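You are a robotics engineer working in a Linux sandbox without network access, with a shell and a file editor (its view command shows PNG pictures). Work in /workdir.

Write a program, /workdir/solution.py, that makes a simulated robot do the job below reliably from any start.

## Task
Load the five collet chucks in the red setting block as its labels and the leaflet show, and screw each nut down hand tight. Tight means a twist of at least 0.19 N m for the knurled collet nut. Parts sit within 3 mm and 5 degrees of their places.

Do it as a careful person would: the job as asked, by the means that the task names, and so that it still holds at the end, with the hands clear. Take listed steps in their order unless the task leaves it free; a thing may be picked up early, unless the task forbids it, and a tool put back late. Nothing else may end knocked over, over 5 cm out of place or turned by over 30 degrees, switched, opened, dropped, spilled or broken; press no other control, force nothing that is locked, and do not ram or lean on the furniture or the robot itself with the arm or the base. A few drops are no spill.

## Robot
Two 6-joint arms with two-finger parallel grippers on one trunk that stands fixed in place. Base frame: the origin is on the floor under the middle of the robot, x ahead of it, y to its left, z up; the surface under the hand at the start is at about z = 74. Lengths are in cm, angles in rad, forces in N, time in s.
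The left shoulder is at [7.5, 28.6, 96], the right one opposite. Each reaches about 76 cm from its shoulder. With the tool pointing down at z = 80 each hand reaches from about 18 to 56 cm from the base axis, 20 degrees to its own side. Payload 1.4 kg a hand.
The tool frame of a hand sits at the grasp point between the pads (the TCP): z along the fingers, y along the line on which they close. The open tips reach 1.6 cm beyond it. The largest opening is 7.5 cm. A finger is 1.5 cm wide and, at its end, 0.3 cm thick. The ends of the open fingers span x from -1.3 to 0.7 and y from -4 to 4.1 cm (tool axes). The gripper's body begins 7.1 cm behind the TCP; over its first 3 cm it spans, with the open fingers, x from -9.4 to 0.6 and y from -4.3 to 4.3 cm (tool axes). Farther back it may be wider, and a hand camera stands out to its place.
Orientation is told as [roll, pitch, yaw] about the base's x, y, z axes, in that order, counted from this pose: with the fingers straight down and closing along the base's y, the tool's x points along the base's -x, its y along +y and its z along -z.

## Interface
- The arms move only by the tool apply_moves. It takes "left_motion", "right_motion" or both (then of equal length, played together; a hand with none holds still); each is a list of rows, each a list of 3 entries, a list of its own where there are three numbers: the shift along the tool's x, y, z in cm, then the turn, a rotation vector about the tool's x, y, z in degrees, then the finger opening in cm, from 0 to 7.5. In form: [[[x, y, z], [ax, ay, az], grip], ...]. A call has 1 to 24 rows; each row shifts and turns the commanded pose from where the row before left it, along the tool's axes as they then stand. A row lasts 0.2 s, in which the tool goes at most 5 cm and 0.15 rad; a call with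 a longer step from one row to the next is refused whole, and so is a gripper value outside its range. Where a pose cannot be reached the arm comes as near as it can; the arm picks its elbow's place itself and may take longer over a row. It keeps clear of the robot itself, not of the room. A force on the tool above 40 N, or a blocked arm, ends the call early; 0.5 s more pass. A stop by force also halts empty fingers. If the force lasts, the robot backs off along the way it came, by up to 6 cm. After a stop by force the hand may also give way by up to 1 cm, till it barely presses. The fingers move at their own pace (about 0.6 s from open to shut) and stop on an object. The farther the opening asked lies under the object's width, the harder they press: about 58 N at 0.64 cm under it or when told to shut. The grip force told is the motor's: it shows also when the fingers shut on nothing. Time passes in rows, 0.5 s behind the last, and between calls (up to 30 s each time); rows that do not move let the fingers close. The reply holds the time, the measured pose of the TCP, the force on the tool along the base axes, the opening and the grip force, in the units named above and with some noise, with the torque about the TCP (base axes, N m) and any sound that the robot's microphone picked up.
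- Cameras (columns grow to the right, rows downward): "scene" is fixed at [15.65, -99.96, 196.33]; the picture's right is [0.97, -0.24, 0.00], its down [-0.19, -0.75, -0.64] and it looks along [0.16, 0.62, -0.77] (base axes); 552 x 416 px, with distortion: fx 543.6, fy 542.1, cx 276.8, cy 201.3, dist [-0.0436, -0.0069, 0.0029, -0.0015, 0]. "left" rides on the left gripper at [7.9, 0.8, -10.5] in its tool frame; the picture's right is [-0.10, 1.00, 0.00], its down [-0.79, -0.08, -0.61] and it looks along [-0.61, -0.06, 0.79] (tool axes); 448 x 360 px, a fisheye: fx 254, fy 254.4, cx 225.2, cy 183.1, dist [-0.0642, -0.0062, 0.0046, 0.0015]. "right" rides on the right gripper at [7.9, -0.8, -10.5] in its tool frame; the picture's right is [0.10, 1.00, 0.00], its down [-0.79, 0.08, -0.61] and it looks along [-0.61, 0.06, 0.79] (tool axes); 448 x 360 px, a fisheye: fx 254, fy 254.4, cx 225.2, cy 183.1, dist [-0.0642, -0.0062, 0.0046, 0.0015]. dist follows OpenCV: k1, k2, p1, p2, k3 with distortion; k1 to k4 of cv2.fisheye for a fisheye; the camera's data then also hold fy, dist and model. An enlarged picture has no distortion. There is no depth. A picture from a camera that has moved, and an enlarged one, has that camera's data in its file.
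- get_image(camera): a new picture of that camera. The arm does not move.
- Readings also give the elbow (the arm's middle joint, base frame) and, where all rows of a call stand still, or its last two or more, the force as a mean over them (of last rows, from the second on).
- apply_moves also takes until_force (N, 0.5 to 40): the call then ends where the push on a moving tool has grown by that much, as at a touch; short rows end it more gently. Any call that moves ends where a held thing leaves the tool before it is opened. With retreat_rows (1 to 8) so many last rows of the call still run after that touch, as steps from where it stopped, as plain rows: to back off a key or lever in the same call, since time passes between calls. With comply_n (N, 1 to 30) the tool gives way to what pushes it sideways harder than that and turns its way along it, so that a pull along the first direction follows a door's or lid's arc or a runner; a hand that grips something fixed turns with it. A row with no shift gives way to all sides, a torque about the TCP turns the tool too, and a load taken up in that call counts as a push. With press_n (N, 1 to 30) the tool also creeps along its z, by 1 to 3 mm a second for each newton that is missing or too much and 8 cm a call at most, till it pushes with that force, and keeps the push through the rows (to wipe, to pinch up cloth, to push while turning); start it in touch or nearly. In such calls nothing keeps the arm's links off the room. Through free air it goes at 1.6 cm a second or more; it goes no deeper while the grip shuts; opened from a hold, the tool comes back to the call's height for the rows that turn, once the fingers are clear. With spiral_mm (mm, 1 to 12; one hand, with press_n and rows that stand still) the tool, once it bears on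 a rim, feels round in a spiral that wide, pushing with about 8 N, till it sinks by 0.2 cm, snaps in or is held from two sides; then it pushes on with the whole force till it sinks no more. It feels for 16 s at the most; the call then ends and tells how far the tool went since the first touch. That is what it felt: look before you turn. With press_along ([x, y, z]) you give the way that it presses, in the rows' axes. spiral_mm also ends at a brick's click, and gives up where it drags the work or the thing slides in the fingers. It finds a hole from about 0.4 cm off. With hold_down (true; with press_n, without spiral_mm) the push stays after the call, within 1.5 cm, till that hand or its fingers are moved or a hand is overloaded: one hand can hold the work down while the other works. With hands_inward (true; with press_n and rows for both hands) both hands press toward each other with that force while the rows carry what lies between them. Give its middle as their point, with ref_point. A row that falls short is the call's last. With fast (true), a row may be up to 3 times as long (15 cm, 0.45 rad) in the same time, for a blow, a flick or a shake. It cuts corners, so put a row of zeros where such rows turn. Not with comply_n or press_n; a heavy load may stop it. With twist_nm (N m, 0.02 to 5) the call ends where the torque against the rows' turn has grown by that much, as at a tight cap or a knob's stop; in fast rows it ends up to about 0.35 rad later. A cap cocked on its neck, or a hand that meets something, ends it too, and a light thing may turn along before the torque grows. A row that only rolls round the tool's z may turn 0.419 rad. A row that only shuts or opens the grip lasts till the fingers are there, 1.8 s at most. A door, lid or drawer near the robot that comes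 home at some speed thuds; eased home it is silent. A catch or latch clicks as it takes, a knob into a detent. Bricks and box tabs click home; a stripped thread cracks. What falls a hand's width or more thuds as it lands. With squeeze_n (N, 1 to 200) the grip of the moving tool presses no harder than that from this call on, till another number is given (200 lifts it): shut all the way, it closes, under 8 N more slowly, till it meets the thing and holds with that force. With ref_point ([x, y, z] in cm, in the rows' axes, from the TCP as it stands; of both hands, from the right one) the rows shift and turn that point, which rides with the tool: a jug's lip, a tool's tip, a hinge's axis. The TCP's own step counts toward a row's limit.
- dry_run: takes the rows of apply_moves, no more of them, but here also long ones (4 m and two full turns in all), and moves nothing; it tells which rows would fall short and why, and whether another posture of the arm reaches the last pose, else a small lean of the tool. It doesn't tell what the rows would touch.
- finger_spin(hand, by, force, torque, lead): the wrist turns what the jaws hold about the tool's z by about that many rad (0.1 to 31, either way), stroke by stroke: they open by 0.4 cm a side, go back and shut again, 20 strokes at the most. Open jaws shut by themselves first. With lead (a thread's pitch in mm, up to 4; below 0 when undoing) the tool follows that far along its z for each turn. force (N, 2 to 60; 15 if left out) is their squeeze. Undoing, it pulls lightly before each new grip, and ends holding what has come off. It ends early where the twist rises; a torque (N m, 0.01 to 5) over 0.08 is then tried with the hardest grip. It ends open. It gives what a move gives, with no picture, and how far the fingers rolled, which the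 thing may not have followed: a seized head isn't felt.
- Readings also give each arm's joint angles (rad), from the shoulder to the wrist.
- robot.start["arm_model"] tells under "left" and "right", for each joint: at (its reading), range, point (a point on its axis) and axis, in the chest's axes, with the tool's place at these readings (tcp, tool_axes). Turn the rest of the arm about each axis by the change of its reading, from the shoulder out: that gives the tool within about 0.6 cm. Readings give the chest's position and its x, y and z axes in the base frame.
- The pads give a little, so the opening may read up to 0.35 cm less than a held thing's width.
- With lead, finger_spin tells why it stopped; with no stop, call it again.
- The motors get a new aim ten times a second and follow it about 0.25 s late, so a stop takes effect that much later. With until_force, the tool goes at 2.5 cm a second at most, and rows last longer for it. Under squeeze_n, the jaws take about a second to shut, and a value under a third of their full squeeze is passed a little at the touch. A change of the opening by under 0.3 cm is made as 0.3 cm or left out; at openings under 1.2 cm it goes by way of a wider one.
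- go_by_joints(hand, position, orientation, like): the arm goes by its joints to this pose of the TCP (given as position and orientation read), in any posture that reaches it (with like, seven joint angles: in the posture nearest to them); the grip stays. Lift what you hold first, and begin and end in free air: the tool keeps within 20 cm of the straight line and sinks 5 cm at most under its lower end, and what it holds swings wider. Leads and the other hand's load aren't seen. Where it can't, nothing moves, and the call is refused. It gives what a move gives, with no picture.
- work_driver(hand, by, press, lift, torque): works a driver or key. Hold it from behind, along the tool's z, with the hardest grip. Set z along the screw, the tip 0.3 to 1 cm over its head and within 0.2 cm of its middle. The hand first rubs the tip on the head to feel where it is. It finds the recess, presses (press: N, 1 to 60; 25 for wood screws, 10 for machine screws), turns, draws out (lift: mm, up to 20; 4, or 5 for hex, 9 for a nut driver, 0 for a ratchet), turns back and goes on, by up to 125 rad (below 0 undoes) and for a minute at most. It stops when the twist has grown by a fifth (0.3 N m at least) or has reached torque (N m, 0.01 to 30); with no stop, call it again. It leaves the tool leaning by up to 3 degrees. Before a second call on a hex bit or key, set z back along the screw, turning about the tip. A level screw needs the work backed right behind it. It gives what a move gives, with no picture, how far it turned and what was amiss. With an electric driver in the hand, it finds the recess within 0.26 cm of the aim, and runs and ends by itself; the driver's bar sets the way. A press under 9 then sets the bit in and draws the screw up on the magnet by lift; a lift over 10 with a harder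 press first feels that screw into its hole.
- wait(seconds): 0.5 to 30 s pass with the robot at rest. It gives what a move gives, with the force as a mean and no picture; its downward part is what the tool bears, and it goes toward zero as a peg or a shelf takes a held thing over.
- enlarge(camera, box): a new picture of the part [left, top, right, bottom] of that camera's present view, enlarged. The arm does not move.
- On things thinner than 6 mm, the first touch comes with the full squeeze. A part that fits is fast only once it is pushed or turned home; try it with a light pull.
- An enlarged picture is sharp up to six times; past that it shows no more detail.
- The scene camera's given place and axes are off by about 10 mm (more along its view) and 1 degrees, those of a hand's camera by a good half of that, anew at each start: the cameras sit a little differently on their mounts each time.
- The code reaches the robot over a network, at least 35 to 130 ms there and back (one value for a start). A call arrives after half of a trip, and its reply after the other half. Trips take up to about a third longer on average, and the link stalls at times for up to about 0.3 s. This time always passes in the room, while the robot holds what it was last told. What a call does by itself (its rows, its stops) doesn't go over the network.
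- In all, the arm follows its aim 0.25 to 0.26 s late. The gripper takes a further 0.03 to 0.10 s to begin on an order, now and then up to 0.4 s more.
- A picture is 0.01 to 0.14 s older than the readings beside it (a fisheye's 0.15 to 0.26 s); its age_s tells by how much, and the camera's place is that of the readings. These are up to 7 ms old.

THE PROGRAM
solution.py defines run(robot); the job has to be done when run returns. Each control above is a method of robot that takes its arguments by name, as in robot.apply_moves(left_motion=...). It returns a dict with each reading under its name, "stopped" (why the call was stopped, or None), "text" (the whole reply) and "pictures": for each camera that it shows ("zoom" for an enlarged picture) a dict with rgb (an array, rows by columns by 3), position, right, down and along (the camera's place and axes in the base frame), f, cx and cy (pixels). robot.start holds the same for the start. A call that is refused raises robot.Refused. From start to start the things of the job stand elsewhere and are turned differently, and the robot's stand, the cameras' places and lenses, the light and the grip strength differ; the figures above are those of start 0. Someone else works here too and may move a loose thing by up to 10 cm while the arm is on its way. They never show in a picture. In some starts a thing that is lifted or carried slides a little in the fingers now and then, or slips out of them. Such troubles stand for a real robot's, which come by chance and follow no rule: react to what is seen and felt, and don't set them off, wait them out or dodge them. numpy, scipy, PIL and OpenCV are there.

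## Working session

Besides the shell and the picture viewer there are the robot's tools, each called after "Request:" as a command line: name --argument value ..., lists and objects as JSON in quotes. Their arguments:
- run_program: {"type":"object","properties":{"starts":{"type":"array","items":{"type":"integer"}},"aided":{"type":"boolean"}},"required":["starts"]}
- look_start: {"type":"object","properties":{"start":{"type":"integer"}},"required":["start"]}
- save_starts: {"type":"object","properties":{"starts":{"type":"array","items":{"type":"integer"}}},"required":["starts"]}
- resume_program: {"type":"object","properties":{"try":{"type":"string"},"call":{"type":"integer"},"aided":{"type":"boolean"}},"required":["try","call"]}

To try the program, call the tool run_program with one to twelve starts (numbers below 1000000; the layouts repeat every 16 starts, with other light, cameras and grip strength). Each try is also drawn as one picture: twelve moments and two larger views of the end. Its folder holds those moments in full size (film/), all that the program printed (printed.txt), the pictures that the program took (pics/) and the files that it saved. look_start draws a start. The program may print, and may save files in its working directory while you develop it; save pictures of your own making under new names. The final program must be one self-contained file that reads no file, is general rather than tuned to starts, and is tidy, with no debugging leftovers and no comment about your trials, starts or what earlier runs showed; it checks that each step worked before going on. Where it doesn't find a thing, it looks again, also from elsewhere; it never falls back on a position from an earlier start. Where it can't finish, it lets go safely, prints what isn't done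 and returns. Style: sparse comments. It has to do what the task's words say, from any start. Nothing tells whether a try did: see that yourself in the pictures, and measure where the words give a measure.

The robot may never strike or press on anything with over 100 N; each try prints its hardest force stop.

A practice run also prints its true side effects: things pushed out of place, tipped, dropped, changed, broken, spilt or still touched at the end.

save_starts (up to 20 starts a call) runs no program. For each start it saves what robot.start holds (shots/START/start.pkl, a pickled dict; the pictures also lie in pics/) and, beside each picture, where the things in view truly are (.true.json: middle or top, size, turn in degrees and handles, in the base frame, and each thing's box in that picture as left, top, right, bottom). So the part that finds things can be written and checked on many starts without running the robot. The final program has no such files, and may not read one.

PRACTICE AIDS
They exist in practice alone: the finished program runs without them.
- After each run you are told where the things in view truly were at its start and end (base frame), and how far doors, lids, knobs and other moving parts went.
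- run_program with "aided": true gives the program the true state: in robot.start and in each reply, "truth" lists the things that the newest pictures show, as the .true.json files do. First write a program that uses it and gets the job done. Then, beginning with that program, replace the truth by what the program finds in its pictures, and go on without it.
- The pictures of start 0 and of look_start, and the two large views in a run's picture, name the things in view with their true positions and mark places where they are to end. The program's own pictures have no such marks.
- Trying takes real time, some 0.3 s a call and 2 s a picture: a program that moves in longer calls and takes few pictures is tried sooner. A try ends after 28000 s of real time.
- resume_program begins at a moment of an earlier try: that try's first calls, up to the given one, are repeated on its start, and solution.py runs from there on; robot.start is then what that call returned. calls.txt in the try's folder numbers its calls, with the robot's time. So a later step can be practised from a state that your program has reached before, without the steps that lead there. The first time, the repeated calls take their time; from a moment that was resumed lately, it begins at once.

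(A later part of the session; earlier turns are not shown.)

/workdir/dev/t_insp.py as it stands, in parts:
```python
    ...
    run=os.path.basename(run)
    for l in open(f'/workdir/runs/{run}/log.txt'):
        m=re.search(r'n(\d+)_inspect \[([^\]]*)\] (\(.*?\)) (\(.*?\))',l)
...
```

Request:
run_program --starts '[115,120,112,113,114,116,117,118,124,125,126,127]'

```text
start 115: the program ran to its end; ended at 2206 s after 1335 calls; force stops 0; side effects: none; picture: runs/026_start115/film.png
truly, at the start (base frame, cm): collet chuck middle [26.7, 31.7, 76.0], turned -135.0 degrees; red collet middle [38.2, -12.6, 75.8], turned -85.0 degrees; gold twist drill middle [49.3, -35.2, 79.0], turned -83.0 degrees; collet chuck middle [52.7, 25.1, 76.2], turned -159.0 degrees; yellow collet middle [51.0, -60.1, 75.8], turned -54.0 degrees; silver slot drill middle [50.8, -47.1, 78.0], turned -83.0 degrees; collet chuck middle [45.0, 8.5, 76.2], turned 1.0 degrees; green collet middle [33.0, -45.8, 75.8], turned 70.0 degrees; grey reamer middle [50.3, -43.1, 79.6], turned -83.0 degrees; collet chuck middle [49.8, 42.7, 76.0], turned 80.0 degrees; blue collet middle [43.5, -10.2, 75.8], turned 174.0 degrees; black spot drill middle [48.8, -31.2, 78.4], turned -83.0 degrees; collet chuck middle [39.0, -2.8, 76.2], turned 90.0 degrees; white collet middle [28.1, -38.9, 75.8], turned -102.0 degrees; purple end mill middle [49.8, -39.2, 78.5], turned -83.0 degrees; knurled collet nut middle [38.1, 1.6, 75.1], turned 79.0 degrees
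truly, at the end (base frame, cm): collet chuck middle [51.0, -17.8, 81.0], turned -91.0 degrees; red collet middle [51.0, 7.8, 86.8], turned -88.0 degrees; gold twist drill middle [51.0, 7.8, 89.6], turned 2.0 degrees; collet chuck middle [51.0, 1.4, 81.0], turned 89.0 degrees; yellow collet middle [51.0, 1.4, 86.8], turned -62.0 degrees; silver slot drill middle [51.0, 1.4, 88.6], turned 28.0 degrees; collet chuck middle [51.0, -11.4, 81.0], turned -91.0 degrees; green collet middle [51.0, -5.0, 86.8], turned -22.0 degrees; grey reamer middle [50.9, -5.0, 90.2], turned 42.0 degrees; collet chuck middle [51.0, 7.8, 81.0], turned 89.0 degrees; blue collet middle [51.0, -11.4, 86.8], turned 160.0 degrees; black spot drill middle [51.0, -11.4, 89.0], turned -20.0 degrees; collet chuck middle [51.0, -5.0, 81.0], turned 89.0 degrees; purple end mill middle [51.0, -17.8, 89.1], turned -38.0 degrees; knurled collet nut middle [51.0, -17.8, 87.6], turned -66.0 degrees; knurled collet nut middle [51.0, 1.4, 87.6], turned 62.0 degrees
All five chucks are loaded and tight.

start 120: the program ran to its end; ended at 2364 s after 1507 calls; force stops 0; side effects: none; picture: runs/026_start120/film.png
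truly, at the start (base frame, cm): collet chuck middle [31.2, 41.1, 75.9], turned 15.0 degrees; red collet middle [50.1, -4.7, 74.9], turned 58.0 degrees; gold twist drill middle [56.8, -21.7, 79.0], turned -66.0 degrees; collet chuck middle [38.1, 20.7, 76.3], turned -58.0 degrees; yellow collet middle [42.8, 2.3, 75.8], turned 56.0 degrees; silver slot drill middle [61.7, -32.7, 78.0], turned -66.0 degrees; collet chuck middle [59.4, 31.5, 76.2], turned 94.0 degrees; green collet middle [45.9, -3.9, 75.8], turned -157.0 degrees; grey reamer middle [60.1, -29.0, 79.6], turned -66.0 degrees; collet chuck middle [62.0, 51.2, 75.9], turned 6.0 degrees; blue collet middle [45.1, -39.6, 75.8], turned -101.0 degrees; black spot drill middle [55.1, -18.1, 78.4], turned -66.0 degrees; collet chuck middle [54.9, 40.6, 75.9], turned -43.0 degrees; white collet middle [47.1, 1.1, 75.8], turned -168.0 degrees; purple end mill middle [58.4, -25.4, 78.5], turned -66.0 degrees; knurled collet nut middle [43.4, 24.0, 75.1], turned 79.0 degrees
truly, at the end (base frame, cm): collet chuck middle [56.0, 22.8, 81.0], turned -91.0 degrees; red collet middle [56.0, 22.8, 86.8], turned -121.0 degrees; gold twist drill middle [56.0, 22.8, 89.6], turned -61.0 degrees; collet chuck middle [56.0, -2.8, 81.0], turned -91.0 degrees; yellow collet middle [55.9, 16.4, 86.8], turned 59.0 degrees; silver slot drill middle [55.9, 16.4, 88.6], turned -2.0 degrees; collet chuck middle [56.0, 3.6, 81.0], turned 89.0 degrees; green collet middle [56.0, 10.0, 86.8], turned -72.0 degrees; grey reamer middle [56.0, 10.0, 90.2], turned -1.0 degrees; collet chuck middle [56.0, 10.0, 81.0], turned 89.0 degrees; blue collet middle [56.0, 3.6, 86.8], turned -92.0 degrees; black spot drill middle [56.1, 3.6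, 89.0], turned -32.0 degrees; collet chuck middle [56.0, 16.4, 81.0], turned -91.0 degrees; white collet middle [56.0, -2.8, 86.8], turned -123.0 degrees; purple end mill middle [56.0, -2.8, 89.1], turned -63.0 degrees; knurled collet nut middle [56.0, 10.0, 87.6], turned -5.0 degrees
All five chucks are loaded and tight.

start 112: the program ran to its end; ended at 2121 s after 1214 calls; force stops 0; side effects: none; picture: runs/026_start112/film.png
truly, at the start (base frame, cm): collet chuck middle [26.6, 31.9, 75.9], turned -30.0 degrees; red collet middle [63.2, -41.4, 75.8], turned 23.0 degrees; gold twist drill middle [47.3, -37.4, 79.0], turned -86.0 degrees; collet chuck middle [41.9, 37.4, 76.2], turned -117.0 degrees; yellow collet middle [57.3, -30.6, 74.9], turned 61.0 degrees; silver slot drill middle [48.1, -49.4, 78.0], turned -86.0 degrees; collet chuck middle [42.7, 0.8, 76.2], turned -44.0 degrees; green collet middle [56.8, -38.2, 75.8], turned -51.0 degrees; grey reamer middle [47.8, -45.4, 79.6], turned -86.0 degrees; collet chuck middle [28.1, -1.7, 75.9], turned 134.0 degrees; blue collet middle [29.8, -43.1, 75.8], turned -129.0 degrees; black spot drill middle [47.0, -33.4, 78.4], turned -86.0 degrees; collet chuck middle [57.0, 24.5, 75.9], turned 113.0 degrees; white collet middle [39.8, -7.7, 75.8], turned -10.0 degrees; purple end mill middle [47.6, -41.4, 78.5], turned -86.0 degrees; knurled collet nut middle [61.3, -29.8, 75.1], turned -138.0 degrees
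truly, at the end (base frame, cm): collet chuck middle [51.0, 2.8, 81.0], turned -91.0 degrees; red collet middle [51.0, 2.8, 86.8], turned -1.0 degrees; gold twist drill middle [51.0, 2.8, 89.6], turned -121.0 degrees; collet chuck middle [51.0, -3.6, 81.0], turned -91.0 degrees; yellow collet middle [50.9, -3.6, 86.8], turned 45.0 degrees; silver slot drill middle [51.0, -3.6, 88.6], turned -45.0 degrees; collet chuck middle [51.0, -10.0, 81.0], turned -91.0 degrees; green collet middle [51.0, -10.0, 86.8], turned -43.0 degrees; grey reamer middle [51.0, -10.0, 90.2], turned 148.0 degrees; collet chuck middle [51.0, -22.8, 81.0], turned -91.0 degrees; blue collet middle [51.0, -16.4, 86.8], turned 52.0 degrees; black spot drill middle [51.0, -16.4, 89.0], turned 172.0 degrees; collet chuck middle [51.0, -16.4, 81.0], turned 89.0 degrees; white collet middle [51.0, -22.8, 86.8], turned 30.0 degrees; purple end mill middle [51.0, -22.8, 89.1], turned -38.0 degrees; knurled collet nut middle [51.0, -22.8, 87.6], turned -140.0 degrees
All five chucks are loaded and tight.

start 113: the program ran to its end; ended at 2430 s after 1501 calls; force stops 0; side effects: none; picture: runs/026_start113/film.png
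truly, at the start (base frame, cm): collet chuck middle [40.3, 26.1, 75.9], turned 63.0 degrees; red collet middle [62.5, -8.8, 75.8], turned 78.0 degrees; gold twist drill middle [50.5, -19.2, 79.0], turned -101.0 degrees; collet chuck middle [32.7, 33.1, 81.0], turned -13.0 degrees; yellow collet middle [45.3, -23.5, 75.0], turned -90.0 degrees; silver slot drill middle [48.2, -31.0, 78.0], turned -101.0 degrees; collet chuck middle [26.4, 20.1, 76.2], turned -147.0 degrees; green collet middle [60.6, -3.5, 75.8], turned -149.0 degrees; grey reamer middle [49.0, -27.0, 79.6], turned -101.0 degrees; collet chuck middle [38.2, 59.5, 76.2], turned -86.0 degrees; blue collet middle [34.0, -7.9, 75.8], turned -33.0 degrees; black spot drill middle [51.3, -15.3, 78.4], turned -101.0 degrees; collet chuck middle [52.2, 38.2, 76.2], turned 8.0 degrees; white collet middle [26.7, -18.7, 75.8], turned 159.0 degrees; purple end mill middle [49.8, -23.1, 78.5], turned -101.0 degrees; knurled collet nut middle [37.3, 16.2, 75.1], turned 150.0 degrees
truly, at the end (base frame, cm): collet chuck middle [51.0, -2.7, 81.0], turned 90.0 degrees; gold twist drill middle [51.1, 22.8, 89.6], turned -105.0 degrees; collet chuck middle [51.0, 16.4, 81.0], turned 89.0 degrees; yellow collet middle [51.1, 16.4, 86.8], turned -61.0 degrees; silver slot drill middle [51.1, 16.4, 88.6], turned 28.0 degrees; collet chuck middle [51.0, 22.8, 81.0], turned 89.0 degrees; grey reamer middle [51.0, 10.0, 90.2], turned -81.0 degrees; collet chuck middle [51.0, 10.0, 81.0], turned -91.0 degrees; blue collet middle [51.0, 3.6, 86.8], turned -110.0 degrees; black spot drill middle [51.0, 3.6, 89.0], turned -73.0 degrees; collet chuck middle [51.0, 3.6, 81.0], turned 89.0 degrees; white collet middle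 [51.0, -2.7, 86.8], turned 29.0 degrees; purple end mill middle [51.0, -2.7, 89.1], turned 179.0 degrees; knurled collet nut middle [51.0, 16.4, 87.6], turned 138.0 degrees; knurled collet nut middle [51.0, 3.6, 87.6], turned -171.0 degrees; knurled collet nut middle [51.0, 22.8, 87.6], turned 86.0 degrees
All five chucks are loaded and tight.

start 114: the program ran to its end; ended at 2751 s after 1695 calls; force stops 0; side effects: none; picture: runs/026_start114/film.png
truly, at the start (base frame, cm): collet chuck middle [32.7, 13.2, 75.9], turned 29.0 degrees; red collet middle [40.0, -41.4, 75.8], turned 147.0 degrees; gold twist drill middle [55.1, -32.9, 79.0], turned -96.0 degrees; collet chuck middle [54.0, 46.0, 76.2], turned -139.0 degrees; yellow collet middle [41.2, -9.5, 75.8], turned 38.0 degrees; silver slot drill middle [53.9, -44.8, 78.0], turned -96.0 degrees; collet chuck middle [38.2, -0.7, 76.2], turned 51.0 degrees; green collet middle [58.0, -23.4, 75.8], turned -38.0 degrees; grey reamer middle [54.3, -40.9, 79.6], turned -96.0 degrees; collet chuck middle [57.8, 27.8, 76.2], turned 80.0 degrees; blue collet middle [35.3, -36.8, 75.8], turned 50.0 degrees; black spot drill middle [55.5, -28.9, 78.4], turned -96.0 degrees; collet chuck middle [43.9, 17.6, 76.0], turned -70.0 degrees; white collet middle [68.7, -32.0, 75.8], turned -135.0 degrees; purple end mill middle [54.7, -36.9, 78.5], turned -96.0 degrees; knurled collet nut middle [70.6, -8.9, 75.1], turned -5.0 degrees
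truly, at the end (base frame, cm): collet chuck middle [56.0, -6.4, 81.0], turned 89.0 degrees; red collet middle [56.0, 12.8, 86.8], turned 136.0 degrees; gold twist drill middle [56.0, 12.8, 89.6], turned -44.0 degrees; collet chuck middle [56.0, 0.0, 81.0], turned -91.0 degrees; yellow collet middle [56.0, 6.5, 86.8], turned 89.0 degrees; silver slot drill middle [56.0, 6.4, 88.6], turned -151.0 degrees; collet chuck middle [56.0, 12.8, 81.0], turned -91.0 degrees; green collet middle [56.0, 0.0, 86.8], turned -35.0 degrees; grey reamer middle [56.0, 0.0, 90.2], turned -95.0 degrees; collet chuck middle [56.0, 6.4, 81.0], turned 89.0 degrees; blue collet middle [56.0, -6.4, 86.8], turned -27.0 degrees; black spot drill middle [56.0, -6.4, 89.0], turned -19.0 degrees; collet chuck middle [56.0, -12.8, 81.0], turned 89.0 degrees; white collet middle [56.0, -12.8, 86.8], turned -138.0 degrees; purple end mill middle [56.0, -12.8, 89.1], turned -169.0 degrees; knurled collet nut middle [56.0, 6.4, 87.6], turned 2.0 degrees
All five chucks are loaded and tight.

start 116: the program ran to its end; ended at 2793 s after 1755 calls; force stops 0; side effects: none; picture: runs/026_start116/film.png
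truly, at the start (base frame, cm): collet chuck middle [50.6, 54.6, 76.0], turned 12.0 degrees; red collet middle [33.5, -15.0, 75.8], turned -39.0 degrees; gold twist drill middle [52.6, -30.2, 79.0], turned -86.0 degrees; collet chuck middle [55.6, 50.2, 76.3], turned 97.0 degrees; yellow collet middle [41.7, -0.6, 75.8], turned -102.0 degrees; silver slot drill middle [53.4, -42.2, 78.0], turned -86.0 degrees; collet chuck middle [50.2, 23.5, 76.2], turned 17.0 degrees; green collet middle [47.2, -0.5, 75.8], turned -164.0 degrees; grey reamer middle [53.2, -38.2, 79.6], turned -86.0 degrees; collet chuck middle [64.3, 30.3, 76.2], turned 33.0 degrees; blue collet middle [35.0, -20.7, 75.8], turned -1.0 degrees; black spot drill middle [52.3, -26.2, 78.4], turned -86.0 degrees; collet chuck middle [46.3, 10.4, 75.9], turned -55.0 degrees; white collet middle [58.4, -52.2, 75.8], turned -146.0 degrees; purple end mill middle [52.9, -34.2, 78.5], turned -86.0 degrees; knurled collet nut middle [42.4, -10.6, 75.1], turned 83.0 degrees
truly, at the end (base frame, cm): collet chuck middle [56.0, 0.0, 81.0], turned -91.0 degrees; red collet middle [56.1, 12.8, 86.8], turned -35.0 degrees; gold twist drill middle [56.1, 12.8, 89.6], turned -65.0 degrees; collet chuck middle [56.0, 6.4, 81.0], turned -90.0 degrees; yellow collet middle [56.0, 6.4, 86.8], turned -26.0 degrees; silver slot drill middle [56.0, 6.4, 88.6], turned 3.0 degrees; collet chuck middle [56.0, -6.4, 81.0], turned 89.0 degrees; green collet middle [56.1, 0.0, 86.8], turned 146.0 degrees; grey reamer middle [56.0, 0.0, 90.2], turned -64.0 degrees; collet chuck middle [56.0, 12.8, 81.0], turned -91.0 degrees; blue collet middle [56.0, -6.4, 86.8], turned -76.0 degrees; black spot drill middle [56.0, -6.4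, 89.0], turned -76.0 degrees; collet chuck middle [56.0, -12.8, 81.0], turned -91.0 degrees; white collet middle [56.0, -12.8, 86.8], turned -123.0 degrees; purple end mill middle [55.9, -12.8, 89.1], turned -19.0 degrees; knurled collet nut middle [56.0, -12.8, 87.6], turned 84.0 degrees
All five chucks are loaded and tight.

start 117: the program ran to its end; ended at 2188 s after 1372 calls; force stops 0; side effects: none; picture: runs/026_start117/film.png
truly, at the start (base frame, cm): collet chuck middle [53.8, 40.3, 75.9], turned -64.0 degrees; red collet middle [64.3, -0.5, 75.8], turned 102.0 degrees; gold twist drill middle [64.3, -25.1, 79.0], turned -103.0 degrees; collet chuck middle [38.2, 5.3, 76.2], turned 57.0 degrees; yellow collet middle [34.6, -31.6, 75.8], turned -101.0 degrees; silver slot drill middle [61.6, -36.8, 78.0], turned -103.0 degrees; collet chuck middle [63.3, 32.6, 76.2], turned 154.0 degrees; green collet middle [37.1, -14.1, 75.8], turned 124.0 degrees; grey reamer middle [62.5, -32.9, 79.6], turned -103.0 degrees; collet chuck middle [50.0, 8.3, 76.2], turned -10.0 degrees; blue collet middle [41.6, -22.2, 75.0], turned -90.0 degrees; black spot drill middle [65.2, -21.2, 78.4], turned -103.0 degrees; collet chuck middle [36.5, 16.6, 75.9], turned -75.0 degrees; white collet middle [46.8, 2.0, 75.8], turned -75.0 degrees; purple end mill middle [63.4, -29.0, 78.5], turned -103.0 degrees; knurled collet nut middle [43.6, -5.8, 75.1], turned -163.0 degrees
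truly, at the end (base frame, cm): collet chuck middle [56.0, 12.8, 81.0], turned -91.0 degrees; gold twist drill middle [56.0, 12.8, 89.6], turned -107.0 degrees; collet chuck middle [56.0, 0.0, 81.0], turned 89.0 degrees; yellow collet middle [56.0, 6.4, 86.8], turned -92.0 degrees; silver slot drill middle [56.0, 6.4, 88.6], turned -152.0 degrees; collet chuck middle [56.0, -6.4, 81.0], turned 89.0 degrees; green collet middle [56.0, 0.0, 86.8], turned 79.0 degrees; grey reamer middle [56.0, 0.0, 90.2], turned -101.0 degrees; collet chuck middle [56.0, -12.8, 81.0], turned 89.0 degrees; blue collet middle [55.9, -6.4, 86.8], turned 30.0 degrees; black spot drill middle [56.0, -6.4, 89.0], turned -120.0 degrees; collet chuck middle [56.0, 6.4, 81.0], turned 90.0 degrees; white collet middle [56.0, -12.8, 86.8], turned 44.0 degrees; purple end mill middle [56.0, -12.7, 89.1], turned -109.0 degrees; knurled collet nut middle [56.0, 12.8, 87.6], turned -125.0 degrees; knurled collet nut middle [56.0, -6.4, 87.6], turned -57.0 degrees
All five chucks are loaded and tight.

start 118: the program ran to its end; ended at 2658 s after 1576 calls; force stops 0; side effects: none; picture: runs/026_start118/film.png
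truly, at the start (base frame, cm): collet chuck middle [31.2, 50.4, 75.9], turned -178.0 degrees; red collet middle [51.0, -6.4, 75.8], turned -78.0 degrees; gold twist drill middle [54.6, -32.2, 79.0], turned -89.0 degrees; collet chuck middle [52.6, 15.6, 76.2], turned 162.0 degrees; yellow collet middle [41.6, -53.8, 75.8], turned 36.0 degrees; silver slot drill middle [54.7, -44.2, 78.0], turned -89.0 degrees; collet chuck middle [33.8, -13.9, 76.2], turned -76.0 degrees; green collet middle [61.5, -29.8, 75.8], turned -173.0 degrees; grey reamer middle [54.7, -40.2, 79.6], turned -89.0 degrees; collet chuck middle [39.2, 8.1, 76.0], turned -15.0 degrees; blue collet middle [48.5, -34.0, 74.9], turned -92.0 degrees; black spot drill middle [54.6, -28.2, 78.4], turned -89.0 degrees; collet chuck middle [56.9, 30.2, 76.2], turned -128.0 degrees; white collet middle [44.9, -4.4, 75.8], turned 2.0 degrees; purple end mill middle [54.6, -36.2, 78.5], turned -89.0 degrees; knurled collet nut middle [37.4, -32.5, 75.1], turned 3.0 degrees
truly, at the end (base frame, cm): collet chuck middle [56.0, -11.4, 81.0], turned 89.0 degrees; red collet middle [56.0, 7.9, 86.8], turned -78.0 degrees; gold twist drill middle [56.0, 7.9, 89.6], turned -138.0 degrees; collet chuck middle [56.0, -17.8, 81.0], turned 89.0 degrees; yellow collet middle [56.0, 1.5, 86.8], turned 31.0 degrees; silver slot drill middle [56.0, 1.4, 88.6], turned -149.0 degrees; collet chuck middle [56.0, -5.0, 81.0], turned -91.0 degrees; green collet middle [56.0, -5.0, 86.8], turned 180.0 degrees; grey reamer middle [55.9, -5.0, 90.2], turned 67.0 degrees; collet chuck middle [56.0, 1.4, 81.0], turned -90.0 degrees; blue collet middle [56.0, -11.4, 86.8], turned -72.0 degrees; black spot drill middle [56.0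, -11.3, 89.0], turned -41.0 degrees; collet chuck middle [56.0, 7.8, 81.0], turned -91.0 degrees; white collet middle [56.0, -17.8, 86.8], turned -2.0 degrees; purple end mill middle [56.0, -17.8, 89.1], turned -41.0 degrees; knurled collet nut middle [56.0, -17.8, 87.6], turned 2.0 degrees
All five chucks are loaded and tight.

start 124: the program ran to its end; ended at 2314 s after 1447 calls; force stops 0; side effects: none; picture: runs/026_start124/film.png
truly, at the start (base frame, cm): collet chuck middle [59.9, 32.9, 75.9], turned 101.0 degrees; red collet middle [58.2, -21.0, 75.8], turned 40.0 degrees; gold twist drill middle [51.8, -24.0, 79.0], turned -92.0 degrees; collet chuck middle [36.5, 54.7, 76.2], turned -111.0 degrees; yellow collet middle [44.5, 0.1, 75.8], turned -22.0 degrees; silver slot drill middle [51.5, -36.0, 78.0], turned -92.0 degrees; collet chuck middle [32.9, 4.1, 76.2], turned 14.0 degrees; green collet middle [41.5, -4.7, 75.8], turned -28.0 degrees; grey reamer middle [51.6, -32.0, 79.6], turned -92.0 degrees; collet chuck middle [41.2, 9.8, 76.2], turned -4.0 degrees; blue collet middle [65.2, -18.9, 75.8], turned 149.0 degrees; black spot drill middle [51.9, -20.0, 78.4], turned -92.0 degrees; collet chuck middle [48.3, 17.2, 75.9], turned -17.0 degrees; white collet middle [34.5, -29.8, 75.8], turned -69.0 degrees; purple end mill middle [51.7, -28.0, 78.5], turned -92.0 degrees; knurled collet nut middle [35.6, -23.8, 75.1], turned -162.0 degrees
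truly, at the end (base frame, cm): collet chuck middle [56.0, -1.4, 81.0], turned 88.0 degrees; red collet middle [56.0, 17.8, 86.8], turned 76.0 degrees; gold twist drill middle [56.0, 17.8, 89.6], turned -74.0 degrees; collet chuck middle [56.0, 5.0, 81.0], turned 88.0 degrees; yellow collet middle [55.9, 11.4, 86.8], turned -121.0 degrees; silver slot drill middle [55.9, 11.4, 88.6], turned -62.0 degrees; collet chuck middle [56.0, 11.4, 81.0], turned 89.0 degrees; green collet middle [56.0, 5.0, 86.8], turned -91.0 degrees; grey reamer middle [56.0, 5.0, 90.2], turned -92.0 degrees; collet chuck middle [56.0, -7.8, 81.0], turned 90.0 degrees; black spot drill middle [56.1, -1.4, 89.0], turned -62.0 degrees; collet chuck middle [56.0, 17.8, 81.0], turned 89.0 degrees; white collet middle [56.0, -7.8, 86.8], turned -9.0 degrees; purple end mill middle [56.0, -7.8, 89.1], turned -9.0 degrees; knurled collet nut middle [56.0, 17.8, 87.6], turned -164.0 degrees; knurled collet nut middle [56.0, 11.4, 87.6], turned -91.0 degrees
All five chucks are loaded and tight.

start 125: the program ran to its end; ended at 2134 s after 1282 calls; force stops 0; side effects: none; picture: runs/026_start125/film.png
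truly, at the start (base frame, cm): collet chuck middle [49.4, 27.6, 76.2], turned -105.0 degrees; red collet middle [61.7, -26.9, 75.8], turned -175.0 degrees; gold twist drill middle [49.2, -30.7, 79.0], turned -86.0 degrees; collet chuck middle [32.6, -2.7, 75.9], turned 76.0 degrees; yellow collet middle [59.5, -19.4, 75.8], turned 34.0 degrees; silver slot drill middle [50.1, -42.7, 78.0], turned -86.0 degrees; collet chuck middle [33.6, 11.4, 76.2], turned -3.0 degrees; green collet middle [39.5, 5.1, 75.8], turned -19.0 degrees; grey reamer middle [49.8, -38.7, 79.6], turned -86.0 degrees; collet chuck middle [45.0, 4.2, 76.2], turned -176.0 degrees; blue collet middle [39.2, -45.9, 75.8], turned -148.0 degrees; black spot drill middle [48.9, -26.7, 78.4], turned -86.0 degrees; collet chuck middle [51.6, 36.1, 75.9], turned -173.0 degrees; white collet middle [56.3, -26.0, 75.8], turned 103.0 degrees; purple end mill middle [49.5, -34.7, 78.5], turned -86.0 degrees; knurled collet nut middle [56.9, -13.9, 75.1], turned 148.0 degrees
truly, at the end (base frame, cm): collet chuck middle [51.0, -12.8, 81.0], turned -92.0 degrees; red collet middle [51.0, 12.8, 86.8], turned 180.0 degrees; gold twist drill middle [51.1, 12.8, 89.6], turned -60.0 degrees; collet chuck middle [51.0, 6.4, 81.0], turned -91.0 degrees; yellow collet middle [51.0, 6.4, 86.8], turned 27.0 degrees; silver slot drill middle [51.0, 6.4, 88.6], turned -3.0 degrees; collet chuck middle [51.0, -6.4, 81.0], turned 89.0 degrees; green collet middle [51.0, 0.0, 86.8], turned -151.0 degrees; grey reamer middle [51.0, 0.0, 90.2], turned -138.0 degrees; collet chuck middle [51.0, 12.8, 81.0], turned 90.0 degrees; blue collet middle [51.0, -6.4, 86.8], turned 120.0 degrees; black spot drill middle [51.0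, -6.4, 89.0], turned -60.0 degrees; collet chuck middle [51.0, 0.0, 81.0], turned -91.0 degrees; white collet middle [51.0, -12.8, 86.8], turned 117.0 degrees; purple end mill middle [51.0, -12.8, 89.1], turned 160.0 degrees; knurled collet nut middle [51.0, 12.8, 87.6], turned -78.0 degrees
All five chucks are loaded and tight.

start 126: the program ran to its end; ended at 2177 s after 1327 calls; force stops 0; side effects: none; picture: runs/026_start126/film.png
truly, at the start (base frame, cm): collet chuck middle [37.6, 37.0, 81.0], turned -90.0 degrees; red collet middle [39.4, -30.3, 75.8], turned 52.0 degrees; gold twist drill middle [53.2, -29.2, 79.0], turned -88.0 degrees; collet chuck middle [45.5, 47.5, 75.9], turned -107.0 degrees; yellow collet middle [39.3, -5.5, 75.8], turned -7.0 degrees; silver slot drill middle [53.7, -41.2, 78.0], turned -88.0 degrees; collet chuck middle [35.5, 6.9, 76.2], turned -128.0 degrees; green collet middle [46.8, -4.3, 75.8], turned 106.0 degrees; grey reamer middle [53.6, -37.2, 79.6], turned -88.0 degrees; collet chuck middle [33.2, 15.2, 76.2], turned -94.0 degrees; blue collet middle [58.7, -23.1, 75.8], turned -20.0 degrees; black spot drill middle [53.1, -25.2, 78.4], turned -88.0 degrees; collet chuck middle [49.2, 14.8, 76.2], turned -37.0 degrees; white collet middle [47.4, -14.0, 75.8], turned 72.0 degrees; purple end mill middle [53.4, -33.2, 78.5], turned -88.0 degrees; knurled collet nut middle [42.0, -12.2, 75.1], turned 146.0 degrees
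truly, at the end (base frame, cm): collet chuck middle [56.0, 12.8, 81.0], turned 89.0 degrees; red collet middle [56.0, 12.8, 86.8], turned 119.0 degrees; gold twist drill middle [56.0, 12.8, 89.6], turned -1.0 degrees; collet chuck middle [56.0, 6.4, 81.0], turned 89.0 degrees; yellow collet middle [56.0, 6.4, 86.8], turned -1.0 degrees; silver slot drill middle [56.0, 6.4, 88.6], turned -32.0 degrees; collet chuck middle [56.0, -6.3, 81.0], turned -90.0 degrees; green collet middle [56.0, 0.0, 86.8], turned 82.0 degrees; grey reamer middle [56.0, 0.0, 90.2], turned -98.0 degrees; collet chuck middle [56.0, 0.0, 81.0], turned 88.0 degrees; blue collet middle [56.0, -6.3, 86.8], turned -30.0 degrees; black spot drill middle [56.0, -6.4, 89.0], turned -30.0 degrees; collet chuck middle [56.0, -12.8, 81.0], turned 89.0 degrees; white collet middle [56.1, -12.8, 86.8], turned -1.0 degrees; purple end mill middle [56.1, -12.8, 89.1], turned -31.0 degrees; knurled collet nut middle [56.0, 12.8, 87.6], turned 131.0 degrees
All five chucks are loaded and tight.

start 127: the program ran to its end; ended at 2226 s after 1369 calls; force stops 0; side effects: none; picture: runs/026_start127/film.png
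truly, at the start (base frame, cm): collet chuck middle [57.5, 26.9, 75.9], turned 176.0 degrees; red collet middle [35.6, -30.3, 75.8], turned 48.0 degrees; gold twist drill middle [55.4, -29.8, 79.0], turned -93.0 degrees; collet chuck middle [34.3, 45.0, 76.0], turned 153.0 degrees; yellow collet middle [30.8, -16.5, 75.8], turned 138.0 degrees; silver slot drill middle [54.9, -41.8, 78.0], turned -93.0 degrees; collet chuck middle [37.7, -0.5, 76.2], turned 151.0 degrees; green collet middle [50.4, -12.0, 75.8], turned 147.0 degrees; grey reamer middle [55.1, -37.8, 79.6], turned -93.0 degrees; collet chuck middle [40.5, 14.6, 76.2], turned 58.0 degrees; blue collet middle [44.5, -43.3, 75.8], turned -15.0 degrees; black spot drill middle [55.6, -25.8, 78.4], turned -93.0 degrees; collet chuck middle [49.3, 11.3, 76.2], turned -17.0 degrees; white collet middle [44.6, -47.6, 75.8], turned 165.0 degrees; purple end mill middle [55.2, -33.8, 78.5], turned -93.0 degrees; knurled collet nut middle [36.9, -15.4, 75.1], turned -84.0 degrees
truly, at the end (base frame, cm): collet chuck middle [56.0, 12.8, 81.0], turned 88.0 degrees; red collet middle [56.0, 12.8, 86.8], turned 49.0 degrees; gold twist drill middle [56.0, 12.8, 89.6], turned -41.0 degrees; collet chuck middle [56.0, 6.4, 81.0], turned -90.0 degrees; yellow collet middle [56.0, 6.4, 86.8], turned -117.0 degrees; silver slot drill middle [56.0, 6.4, 88.6], turned 4.0 degrees; collet chuck middle [56.0, -6.4, 81.0], turned 89.0 degrees; green collet middle [56.0, 0.0, 86.8], turned 153.0 degrees; grey reamer middle [56.0, 0.0, 90.2], turned -87.0 degrees; collet chuck middle [56.0, 0.0, 81.0], turned 89.0 degrees; blue collet middle [56.0, -6.4, 86.8], turned -15.0 degrees; black spot drill middle [56.0,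 -6.4, 89.0], turned -75.0 degrees; collet chuck middle [56.0, -12.8, 81.0], turned 89.0 degrees; white collet middle [56.0, -12.8, 86.8], turned -170.0 degrees; purple end mill middle [55.9, -12.8, 89.1], turned -22.0 degrees; knurled collet nut middle [56.0, -12.8, 87.6], turned 178.0 degrees
All five chucks are loaded and tight.
```

```bash
cd /workdir; grep -E "TROUBLE|SOUND|ASIDE|Traceback|draw" runs/026_*/log.txt | cut -c1-200 | sed 's#runs/026_start##; s#/log.txt##'; echo; for r in runs/026_*; do echo $r $(grep tightened $r/log.txt | awk '{print $6"/"$7"/"$8}'); done
```

```text
113:[99 t166 r404 c40] TROUBLE stopped in row 5 (left hand): the held thing left the tool; the commanded pose is now the measured one
113:[354 t563 r994 c59] draw 0.13 0.80 [ 0.08 -0.61  0.03]
114:[239 t412 r780 c50] TROUBLE stopped in row 6 (right hand): the arm was blocked; the commanded pose is now the measured one
114:[241 t415 r785 c50] ASIDE chuck@[55.5 12.3 83.8] 6 [56.61 13.47 74.75] 1.19
114:[242 t420 r792 c50] TROUBLE stopped in row 14 (right hand): the arm was blocked; the commanded pose is now the measured one
114:[244 t422 r797 c50] ASIDE chuck@[54.7 11.5 88. ] None [44.15 -1.57 76.3 ] 0.02
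114:[270 t469 r865 c51] TROUBLE stopped in row 9 (left hand): the held thing left the tool; the commanded pose is now the measured one
114:[292 t508 r914 c55] draw -0.54 0.56 [-0.15 -0.51 -0.1 ]
114:[361 t618 r1067 c58] TROUBLE stopped in row 7 (left hand): the held thing left the tool; the commanded pose is now the measured one
114:[363 t619 r1069 c58] TROUBLE stopped in row 1 (left hand): the held thing left the tool; the commanded pose is now the measured one
114:[395 t673 r1164 c65] TROUBLE stopped in row 4 (right hand): the arm was blocked; the commanded pose is now the measured one
114:[397 t676 r1171 c65] ASIDE chuck@[55.6 12.1 87. ] None [38.31 -4.13 76.3 ] 0.36
114:[1005 t1545 r2704 c106] TROUBLE the nut is not where it was
114:[1023 t1575 r2743 c109] TROUBLE stopped in row 5 (left hand): the held thing left the tool; the commanded pose is now the measured one
114:[1154 t1834 r3171 c115] TROUBLE the nut is not where it was
115:[182 t295 r606 c45] draw -2.06 0.80 [-0.9  -0.39 -0.25]
116:[114 t177 r450 c42] draw 0.15 0.15 [-0.  0. -0.]
116:[398 t673 r1192 c53] TROUBLE the chuck does not drop over the keys
116:[475 t783 r1386 c60] TROUBLE the chuck cannot be put there in this grip
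116:[476 t787 r1392 c60] ASIDE chuck@[57.3  9.9 92.9] None [39.56 -7.3  76.3 ] 0.06
116:[557 t909 r1604 c63] draw -1.25 0.63 [2.3  1.26 0.07]
116:[740 t1150 r2067 c73] TROUBLE stopped in row 8 (left hand): the held thing left the tool; the commanded pose is now the measured one
117:[104 t161 r399 c41] draw -0.98 0.29 [1.09 0.04 0.13]
117:[158 t248 r515 c44] draw 0.11 0.51 [ 0.   -0.22 -0.03]
117:[1074 t1642 r2967 c83] TROUBLE the nut is not where it was
118:[374 t662 r1151 c52] draw 0.05 0.73 [-0.11 -0.6  -0.05]
118:[1115 t1798 r3199 c92] TROUBLE the nut is not where it was
120:[218 t348 r715 c54] draw -0.41 0.71 [-0.57 -0.28 -0.12]
120:[426 t655 r1202 c77] TROUBLE the collet is not where it was
124:[985 t1497 r2721 c92] TROUBLE the nut is not where it was
125:[139 t228 r481 c45] TROUBLE stopped in row 10 (left hand): the arm was blocked; the commanded pose is now the measured one
125:[141 t231 r484 c45] ASIDE chuck@[47.8  8.3 88. ] 12 [ 50.43 -13.05  74.75] 0.75
125:[142 t235 r489 c45] TROUBLE stopped in row 14 (left hand): the arm was blocked; the commanded pose is now the measured one
125:[143 t236 r491 c46] ASIDE chuck@[47.1  1.1 96.1] None [38.59  1.67 76.3 ] 0.56
125:[294 t454 r840 c54] draw -0.08 0.80 [ 0.73 -0.06 -0.06]
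127:[51 t84 r236 c34] draw -0.46 0.70 [-0.54  0.32 -0.12]

runs/026_start112 2/4.03/-0.63 2/4.05/-0.49 2/4.05/-0.59 2/4.22/-0.63 2/4.04/-0.62
runs/026_start113 2/4.08/-0.70 2/4.06/-0.66 2/4.02/-0.55 2/4.12/-0.59 2/4.03/-0.55
runs/026_start114 2/4.02/-0.56 2/4.01/-0.68 2/4.03/-0.59 2/4.06/-0.57 2/4.05/-0.59
runs/026_start115 2/4.01/-0.61 2/4.07/-0.59 2/4.03/-0.64 2/4.11/-0.57 2/4.06/-0.57
runs/026_start116 2/4.07/-0.57 2/4.02/-0.56 2/4.10/-0.56 2/4.16/-0.62 2/4.06/-0.58
runs/026_start117 2/4.19/-0.60 2/4.04/-0.55 2/4.05/-0.54 2/4.08/-0.56 2/4.08/-0.57
runs/026_start118 2/4.03/-0.66 2/4.12/-0.60 2/4.04/-0.60 2/4.12/-0.59 2/4.06/-0.61
runs/026_start120 2/4.22/-0.56 2/4.08/-0.66 2/4.03/-0.59 2/4.11/-0.52 2/4.12/-0.57
runs/026_start124 2/4.06/-0.58 2/4.02/-0.56 2/4.10/-0.54 2/4.06/-0.54 2/4.03/-0.51
runs/026_start125 2/4.04/-0.71 2/4.02/-0.55 2/4.02/-0.66 2/4.07/-0.57 2/4.19/-0.67
runs/026_start126 2/4.07/-0.59 2/4.08/-0.55 2/4.07/-0.61 2/4.09/-0.64 2/4.01/-0.61
runs/026_start127 2/4.01/-0.49 2/4.07/-0.54 2/4.07/-0.52 2/4.03/-0.53 2/4.46/-0.53
```

View /workdir/runs/026_start115/film.png

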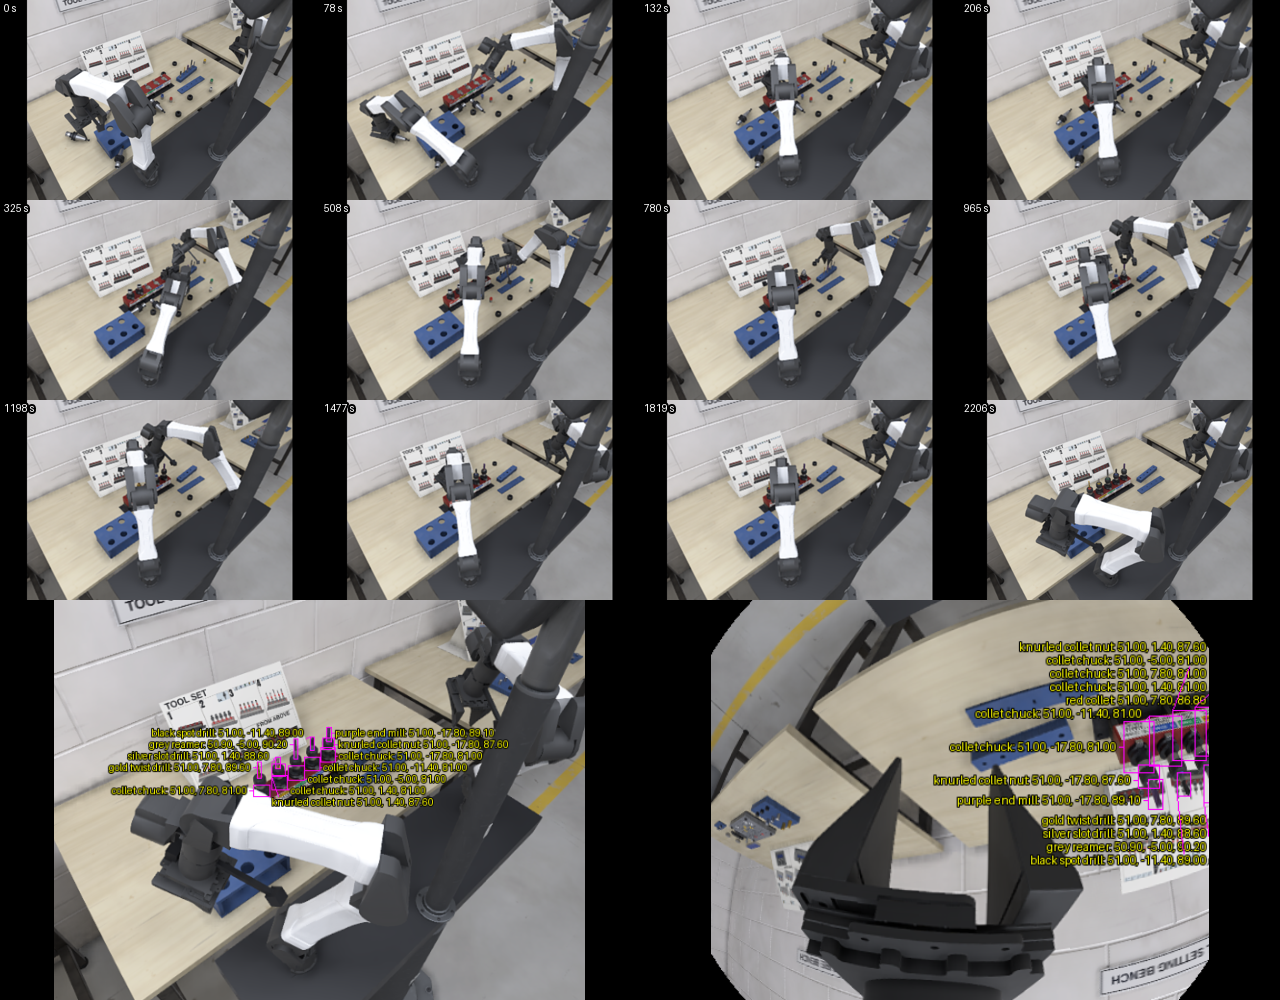

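```bash
cd /workdir; sed -n '/^\[2[0-9][0-9] /p' runs/026_start114/log.txt | sed -n 1,50p | cut -c1-220; echo ......; grep -n -B14 -A3 "t673 r1164" runs/026_start114/log.txt | cut -c1-220 | head -50
```

```text
[202 t353 r681 c48] twist 2.64 -108.00 -33.77 -0.16 [-2.5  2.   0. ] [-0.05 -0.12 -0.02] stopped in row 17 (left hand): the torque grew by the amount asked; the commanded pose is now the measured one
[205 t362 r697 c48] twist 2.64 20.05 19.63 0.00 [-2.7  2.8  5.5] [ 0.   -0.15 -0.01] None
[207 t369 r709 c48] twist 2.64 -20.05 -11.47 -0.96 [ 0.6 -0.4  0.7] [0.04 0.04 0.05] stopped in row 19 (left hand): the torque grew by the amount asked; the commanded pose is now the measured one
[212 t373 r716 c48] n029_locate 0 0.77 [-0.13 -0.06 -0.01] [-0.01 -0.    1.  ] (0.77 0.47 0.44)
[212 t373 r716 c48] SAVED 
[212 t373 r717 c48] MOVE chuck@[38.8 -0.1 76.1] right 2.19 to 6 [56.61 13.47 74.75] 8.15 80.00
[215 t381 r725 c48] n030_pregrasp 0.82 [-0.03 -0.02 -0.05]
[219 t384 r730 c49] n031_pregrasp 0.82 [-0.12 -0.06 -0.02]
[224 t390 r736 c49] closed 4.56 4.55 [ 0.01 -0.09  0.32  0.01  0.01  0.  ]
[230 t406 r759 c49] watch 19.27 26.91
[232 t406 r762 c49] n032_hold 0.72 [-0.05 -0.05 -0.34] [0.12 0.88 0.  ]
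[234 t406 r767 c49] n033_guide
[234 t406 r767 c49] n034_hold 0.65 [0.16 0.2  0.42] [ 0.07 -1.14  0.01]
[235 t408 r770 c49] steer 0 [-0.11  0.09  0.01] [-0.76  0.32  0.  ]
[237 t408 r774 c49] n035_guide
[237 t408 r774 c50] n036_hold 0.62 [ 0.03  0.01 -0.06] [ 0.25 -0.53 -0.  ]
[238 t410 r777 c50] steer 0 [-0.03 -0.1  -0.14] [-0.05  0.13  0.  ]
[239 t412 r780 c50] TROUBLE stopped in row 6 (right hand): the arm was blocked; the commanded pose is now the measured one
[239 t412 r780 c50] SAVED 
[241 t415 r785 c50] ASIDE chuck@[55.5 12.3 83.8] 6 [56.61 13.47 74.75] 1.19
[242 t420 r792 c50] TROUBLE stopped in row 14 (right hand): the arm was blocked; the commanded pose is now the measured one
[242 t420 r792 c50] SAVED 
[244 t422 r797 c50] ASIDE chuck@[54.7 11.5 88. ] None [44.15 -1.57 76.3 ] 0.02
[249 t438 r822 c50] steer 1 [0.15 0.05 0.4 ] [ 0.07  0.05 -0.42]
[251 t440 r827 c50] steer 1 [0.14 0.02 0.34] [ 0.61  0.42 -0.67]
[255 t444 r835 c51] MOVE chuck@[40.7  3.3 75.8] left 2.73 to 6 [56.61 13.47 74.75] 8.89 30.00
[258 t454 r845 c51] n037_pregrasp 0.70 [ 0.04 -0.11  0.1 ]
[261 t456 r849 c51] n038_pregrasp 0.88 [0.05 0.1  0.1 ]
[267 t463 r856 c51] closed 4.53 4.55 [-0.06  0.09 -0.03 -0.   -0.    0.  ]
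[270 t469 r865 c51] TROUBLE stopped in row 9 (left hand): the held thing left the tool; the commanded pose is now the measured one
[270 t469 r865 c51] SAVED 
[275 t476 r871 c51] watch 24.62 57.13
[277 t480 r877 c51] watch 21.62 75.13
[279 t484 r883 c51] watch 38.96 19.46
[280 t484 r887 c54] n039_inspect [44.6   5.46 76.  ] (chuck@[47.3  7.2 75.9]) (0.73) () ()
[280 t484 r887 c54] SAVED 
[280 t484 r888 c54] MOVE chuck@[44.5 18.4 75.8] right 6.59 to 12 [ 56.78 -12.13  74.75] 11.21 60.00
[284 t498 r901 c55] n040_pregrasp 0.74 [-0.12 -0.24 -0.04]
[286 t500 r904 c55] n041_pregrasp 0.70 [0.05 0.07 0.06]
[290 t505 r909 c55] closed 2.64 2.72 [-0.07  0.03  0.04 -0.   -0.    0.  ]
[292 t508 r914 c55] draw -0.54 0.56 [-0.15 -0.51 -0.1 ]
[295 t512 r920 c55] n042_hold 0.79 [-0.09  0.03 -0.08] [-0.1   0.05  0.  ]
[298 t524 r939 c55] watch 19.92 32.25
......
136-[372 t631 r1087 c61] n055_inspect [48.5   6.36 76.  ] (chuck@[30.9  5.9 76.2]) (0.85) () ()
137-[372 t631 r1087 c61] SAVED 
138-[372 t631 r1087 c61] MOVE chuck@[30.9  5.9 76.2] right 3.58 to 6 [56.61 13.47 74.75] 8.15 80.00
139-[376 t644 r1100 c61] n056_pregrasp 0.88 [0.01 0.03 0.02]
140-[378 t645 r1103 c61] n057_pregrasp 0.85 [-0.02  0.03  0.01]
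141-[382 t651 r1108 c61] closed 4.50 4.55 [-0.15  0.19  0.34 -0.    0.   -0.01]
142-[387 t666 r1135 c61] watch 23.34 26.73
143-[389 t666 r1140 c61] n058_hold 0.66 [0.12 0.08 0.31] [ 0.06 -1.46  0.  ]
144-[391 t666 r1144 c62] n059_guide
145-[391 t666 r1144 c62] n060_hold 0.71 [ 0.04  0.07 -0.03] [ 0.2   0.07 -0.  ]
146-[392 t668 r1148 c62] steer 0 [-0.04  0.07  0.  ] [-0.47  0.04  0.  ]
147-[394 t668 r1153 c62] n061_guide
148-[394 t668 r1156 c65] n062_hold 0.66 [ 0.24 -0.18  0.02] [-0.06  0.21 -0.2 ]
149-  call 395 apply_moves {} -> stopped in row 4 (right hand): the arm was blocked; the commanded pose is now the measured one
150:[395 t673 r1164 c65] TROUBLE stopped in row 4 (right hand): the arm was blocked; the commanded pose is now the measured one
151:[395 t673 r1164 c65] SAVED 
152-[397 t676 r1171 c65] ASIDE chuck@[55.6 12.1 87. ] None [38.31 -4.13 76.3 ] 0.36
153-[401 t690 r1195 c65] steer 0 [-0.18 -0.06 -0.16] [ 0.27 -0.01 -0.34]
154-[402 t691 r1197 c65] steer 0 [-0.13 -0.01  0.14] [ 0.22 -0.01 -0.4 ]
```

```bash
cd /workdir; grep -B16 -A8 "t228 r481" runs/026_start125/log.txt | cut -c1-220 | head -50; cat dev/calls.py; python3 dev/calls.py 026_start125 134 144 | cut -c1-250
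```

```text
[85 t136 r362 c42] steer 0 [-0.06  0.05  0.09] [-0.32  0.04  0.  ]
[88 t140 r367 c42] SAVED 
[90 t140 r370 c43] n009_locate 0 0.75 [-0.12 -0.11  0.64] [0. 0. 1.] (0.58 0.75 0.75)
[93 t149 r380 c43] n010_surround left 3.15 -132.00 0.73 [-0.03  0.07  0.26]
[105 t175 r414 c43] twist 2.65 -132.00 -131.74 -0.04 [-3.2 -2.2  5.2] [-0.1   0.22  0.08] None
[110 t180 r425 c43] n011_locate 0 0.76 [-0.15 -0.18  0.69] [0.01 0.01 1.  ] (0.56 0.76 0.76)
[112 t187 r431 c44] n012_surround left 3.15 -132.00 0.72 [-0.03  0.07  0.22]
  call 121 apply_moves {'twist_nm': 0.35} -> stopped in row 13 (left hand): the torque grew by the amount asked; the commanded pose is now the measured one
[121 t201 r448 c44] twist 2.58 -132.00 -25.52 -0.76 [-2.4  2.2  0.9] [ 0.04 -0.04 -0.03] stopped in row 13 (left hand): the torque grew by the amount asked; the commanded pose is now the measured one
[126 t205 r455 c44] n013_locate 0 0.77 [-0.  -0.  -0.1] [-0.  0.  1.] (0.77 0.44 0.46)
[126 t205 r455 c44] SAVED 
[126 t205 r455 c44] MOVE chuck@[31.9 -3.  76. ] left 1.80 to 8 [50.41  6.15 74.75] 8.30 70.00
[128 t209 r459 c45] n014_pregrasp 0.82 [-0.11 -0.06 -0.07]
[130 t211 r462 c45] n015_pregrasp 0.80 [-0.05  0.15 -0.  ]
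[134 t216 r467 c45] closed 4.56 4.55 [ 0.06 -0.03  0.37  0.    0.    0.  ]
  call 139 apply_moves {} -> stopped in row 10 (left hand): the arm was blocked; the commanded pose is now the measured one
[139 t228 r481 c45] TROUBLE stopped in row 10 (left hand): the arm was blocked; the commanded pose is now the measured one
[139 t228 r481 c45] SAVED 
[141 t231 r484 c45] ASIDE chuck@[47.8  8.3 88. ] 12 [ 50.43 -13.05  74.75] 0.75
  call 142 apply_moves {} -> stopped in row 14 (left hand): the arm was blocked; the commanded pose is now the measured one
[142 t235 r489 c45] TROUBLE stopped in row 14 (left hand): the arm was blocked; the commanded pose is now the measured one
[142 t235 r489 c45] SAVED 
[143 t236 r491 c46] ASIDE chuck@[47.1  1.1 96.1] None [38.59  1.67 76.3 ] 0.56
[146 t246 r501 c46] steer 0 [-0.22 -0.22  0.15] [ 0.75 -0.36  0.59]
[147 t247 r502 c46] steer 0 [0.02 0.05 0.17] [-0.39  0.19  0.43]
[151 t252 r509 c46] MOVE chuck@[32.9 11.2 76.2] left 3.00 to 10 [50.42 -6.65 74.75] 8.30 70.00
from util import *
import sys
M=moves(sys.argv[1])
for n,name,kw,r in (M if isinstance(M,list) else M.values()):
    if int(sys.argv[2])<=n<=int(sys.argv[3]):
        h=[h for h in('left','right') if h+'_motion' in kw]
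        print(n,name,h,len(kw[h[0]+'_motion']) if h else '',{k:v for k,v in kw.items() if 'motion' not in k})
        for a in h: print('    ',np.array(r[a+'_position']),np.degrees(r[a+'_orientation']).round(),'F',np.array(r[a+'_ft_force']),'T',np.array(r[a+'_torque']),'w',r[a+'_width'],r[a+'_grasp_force'],np.array(r[a+'_joint angles']),(r['stopped'] or '')[:50])
134 apply_moves ['left'] 1 {'squeeze_n': 200}
     [33.49 -4.88 77.14] [ -2.   2. -16.] F [-0.9  0.9  1.7] T [0.07 0.11 0.01] w 4.56 55.5 [0.83 1.03 0.   1.13 0.99 1.51 0.56] 
135 apply_moves ['left'] 4 {}
     [33.41 -4.97 77.43] [ -2.   2. -16.] F [-4.6  4.6 -5. ] T [-0.11 -0.1  -0.02] w 4.56 55.3 [0.83 1.03 0.   1.13 1.   1.51 0.56] 
136 apply_moves ['left'] 3 {}
     [33.27 -4.86 78.92] [ -2.   3. -16.] F [ 7.4 -7.4 -7.6] T [ 0.01 -0.04 -0.08] w 4.56 54.9 [0.83 1.   0.   1.11 1.05 1.51 0.56] 
137 apply_moves ['left'] 24 {}
     [ 46.23  19.03 101.04] [ 11. -57. -22.] F [ 4.  -2.  -2.5] T [0.   0.12 0.05] w 4.56 55.1 [ 0.33 -0.11  0.    2.11  0.14  1.72 -0.03] 
138 apply_moves ['left'] 1 {}
     [ 46.06  19.68 101.34] [ 13. -58. -23.] F [ 3.8 -2.8 -3.4] T [-0.02  0.11  0.01] w 4.56 54.9 [ 0.32 -0.14  0.    2.14  0.11  1.72 -0.05] 
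139 apply_moves ['left'] 10 {}
     [48.63  7.18 91.97] [  3. -70. -26.] F [-0.1  0.1 -3.4] T [ 0.01  0.06 -0.02] w 4.56 54.7 [ 0.53  0.26  0.    2.29 -0.63  1.7   0.03] stopped in row 10 (left hand): the arm was blocked
140 wait []  {'seconds': 0.5}
141 apply_moves ['left'] 4 {}
     [47.93  7.53 92.3 ] [  3. -66. -27.] F [ 4.6 -3.2 -8.1] T [-0.1  -0.13 -0.02] w 4.56 55.3 [ 0.53  0.22  0.    2.27 -0.5   1.7   0.03] 
142 apply_moves ['left'] 14 {}
     [ 47.25   0.14 100.43] [  3. -62. -32.] F [ 0.8 -1.3 -2. ] T [-0.13 -0.08  0.  ] w 4.56 54.8 [ 0.68  0.21  0.    1.85 -0.    1.74  0.06] stopped in row 14 (left hand): the arm was blocked
143 wait []  {'seconds': 0.5}
144 apply_moves ['left'] 12 {}
     [ 42.38  -2.71 102.56] [ 26. -32. -73.] F [-3.7  5.9 -8.7] T [-0.1  -0.09  0.08] w 4.56 55.4 [ 0.83  0.39  0.    1.3   0.77  1.76 -0.38] 
```

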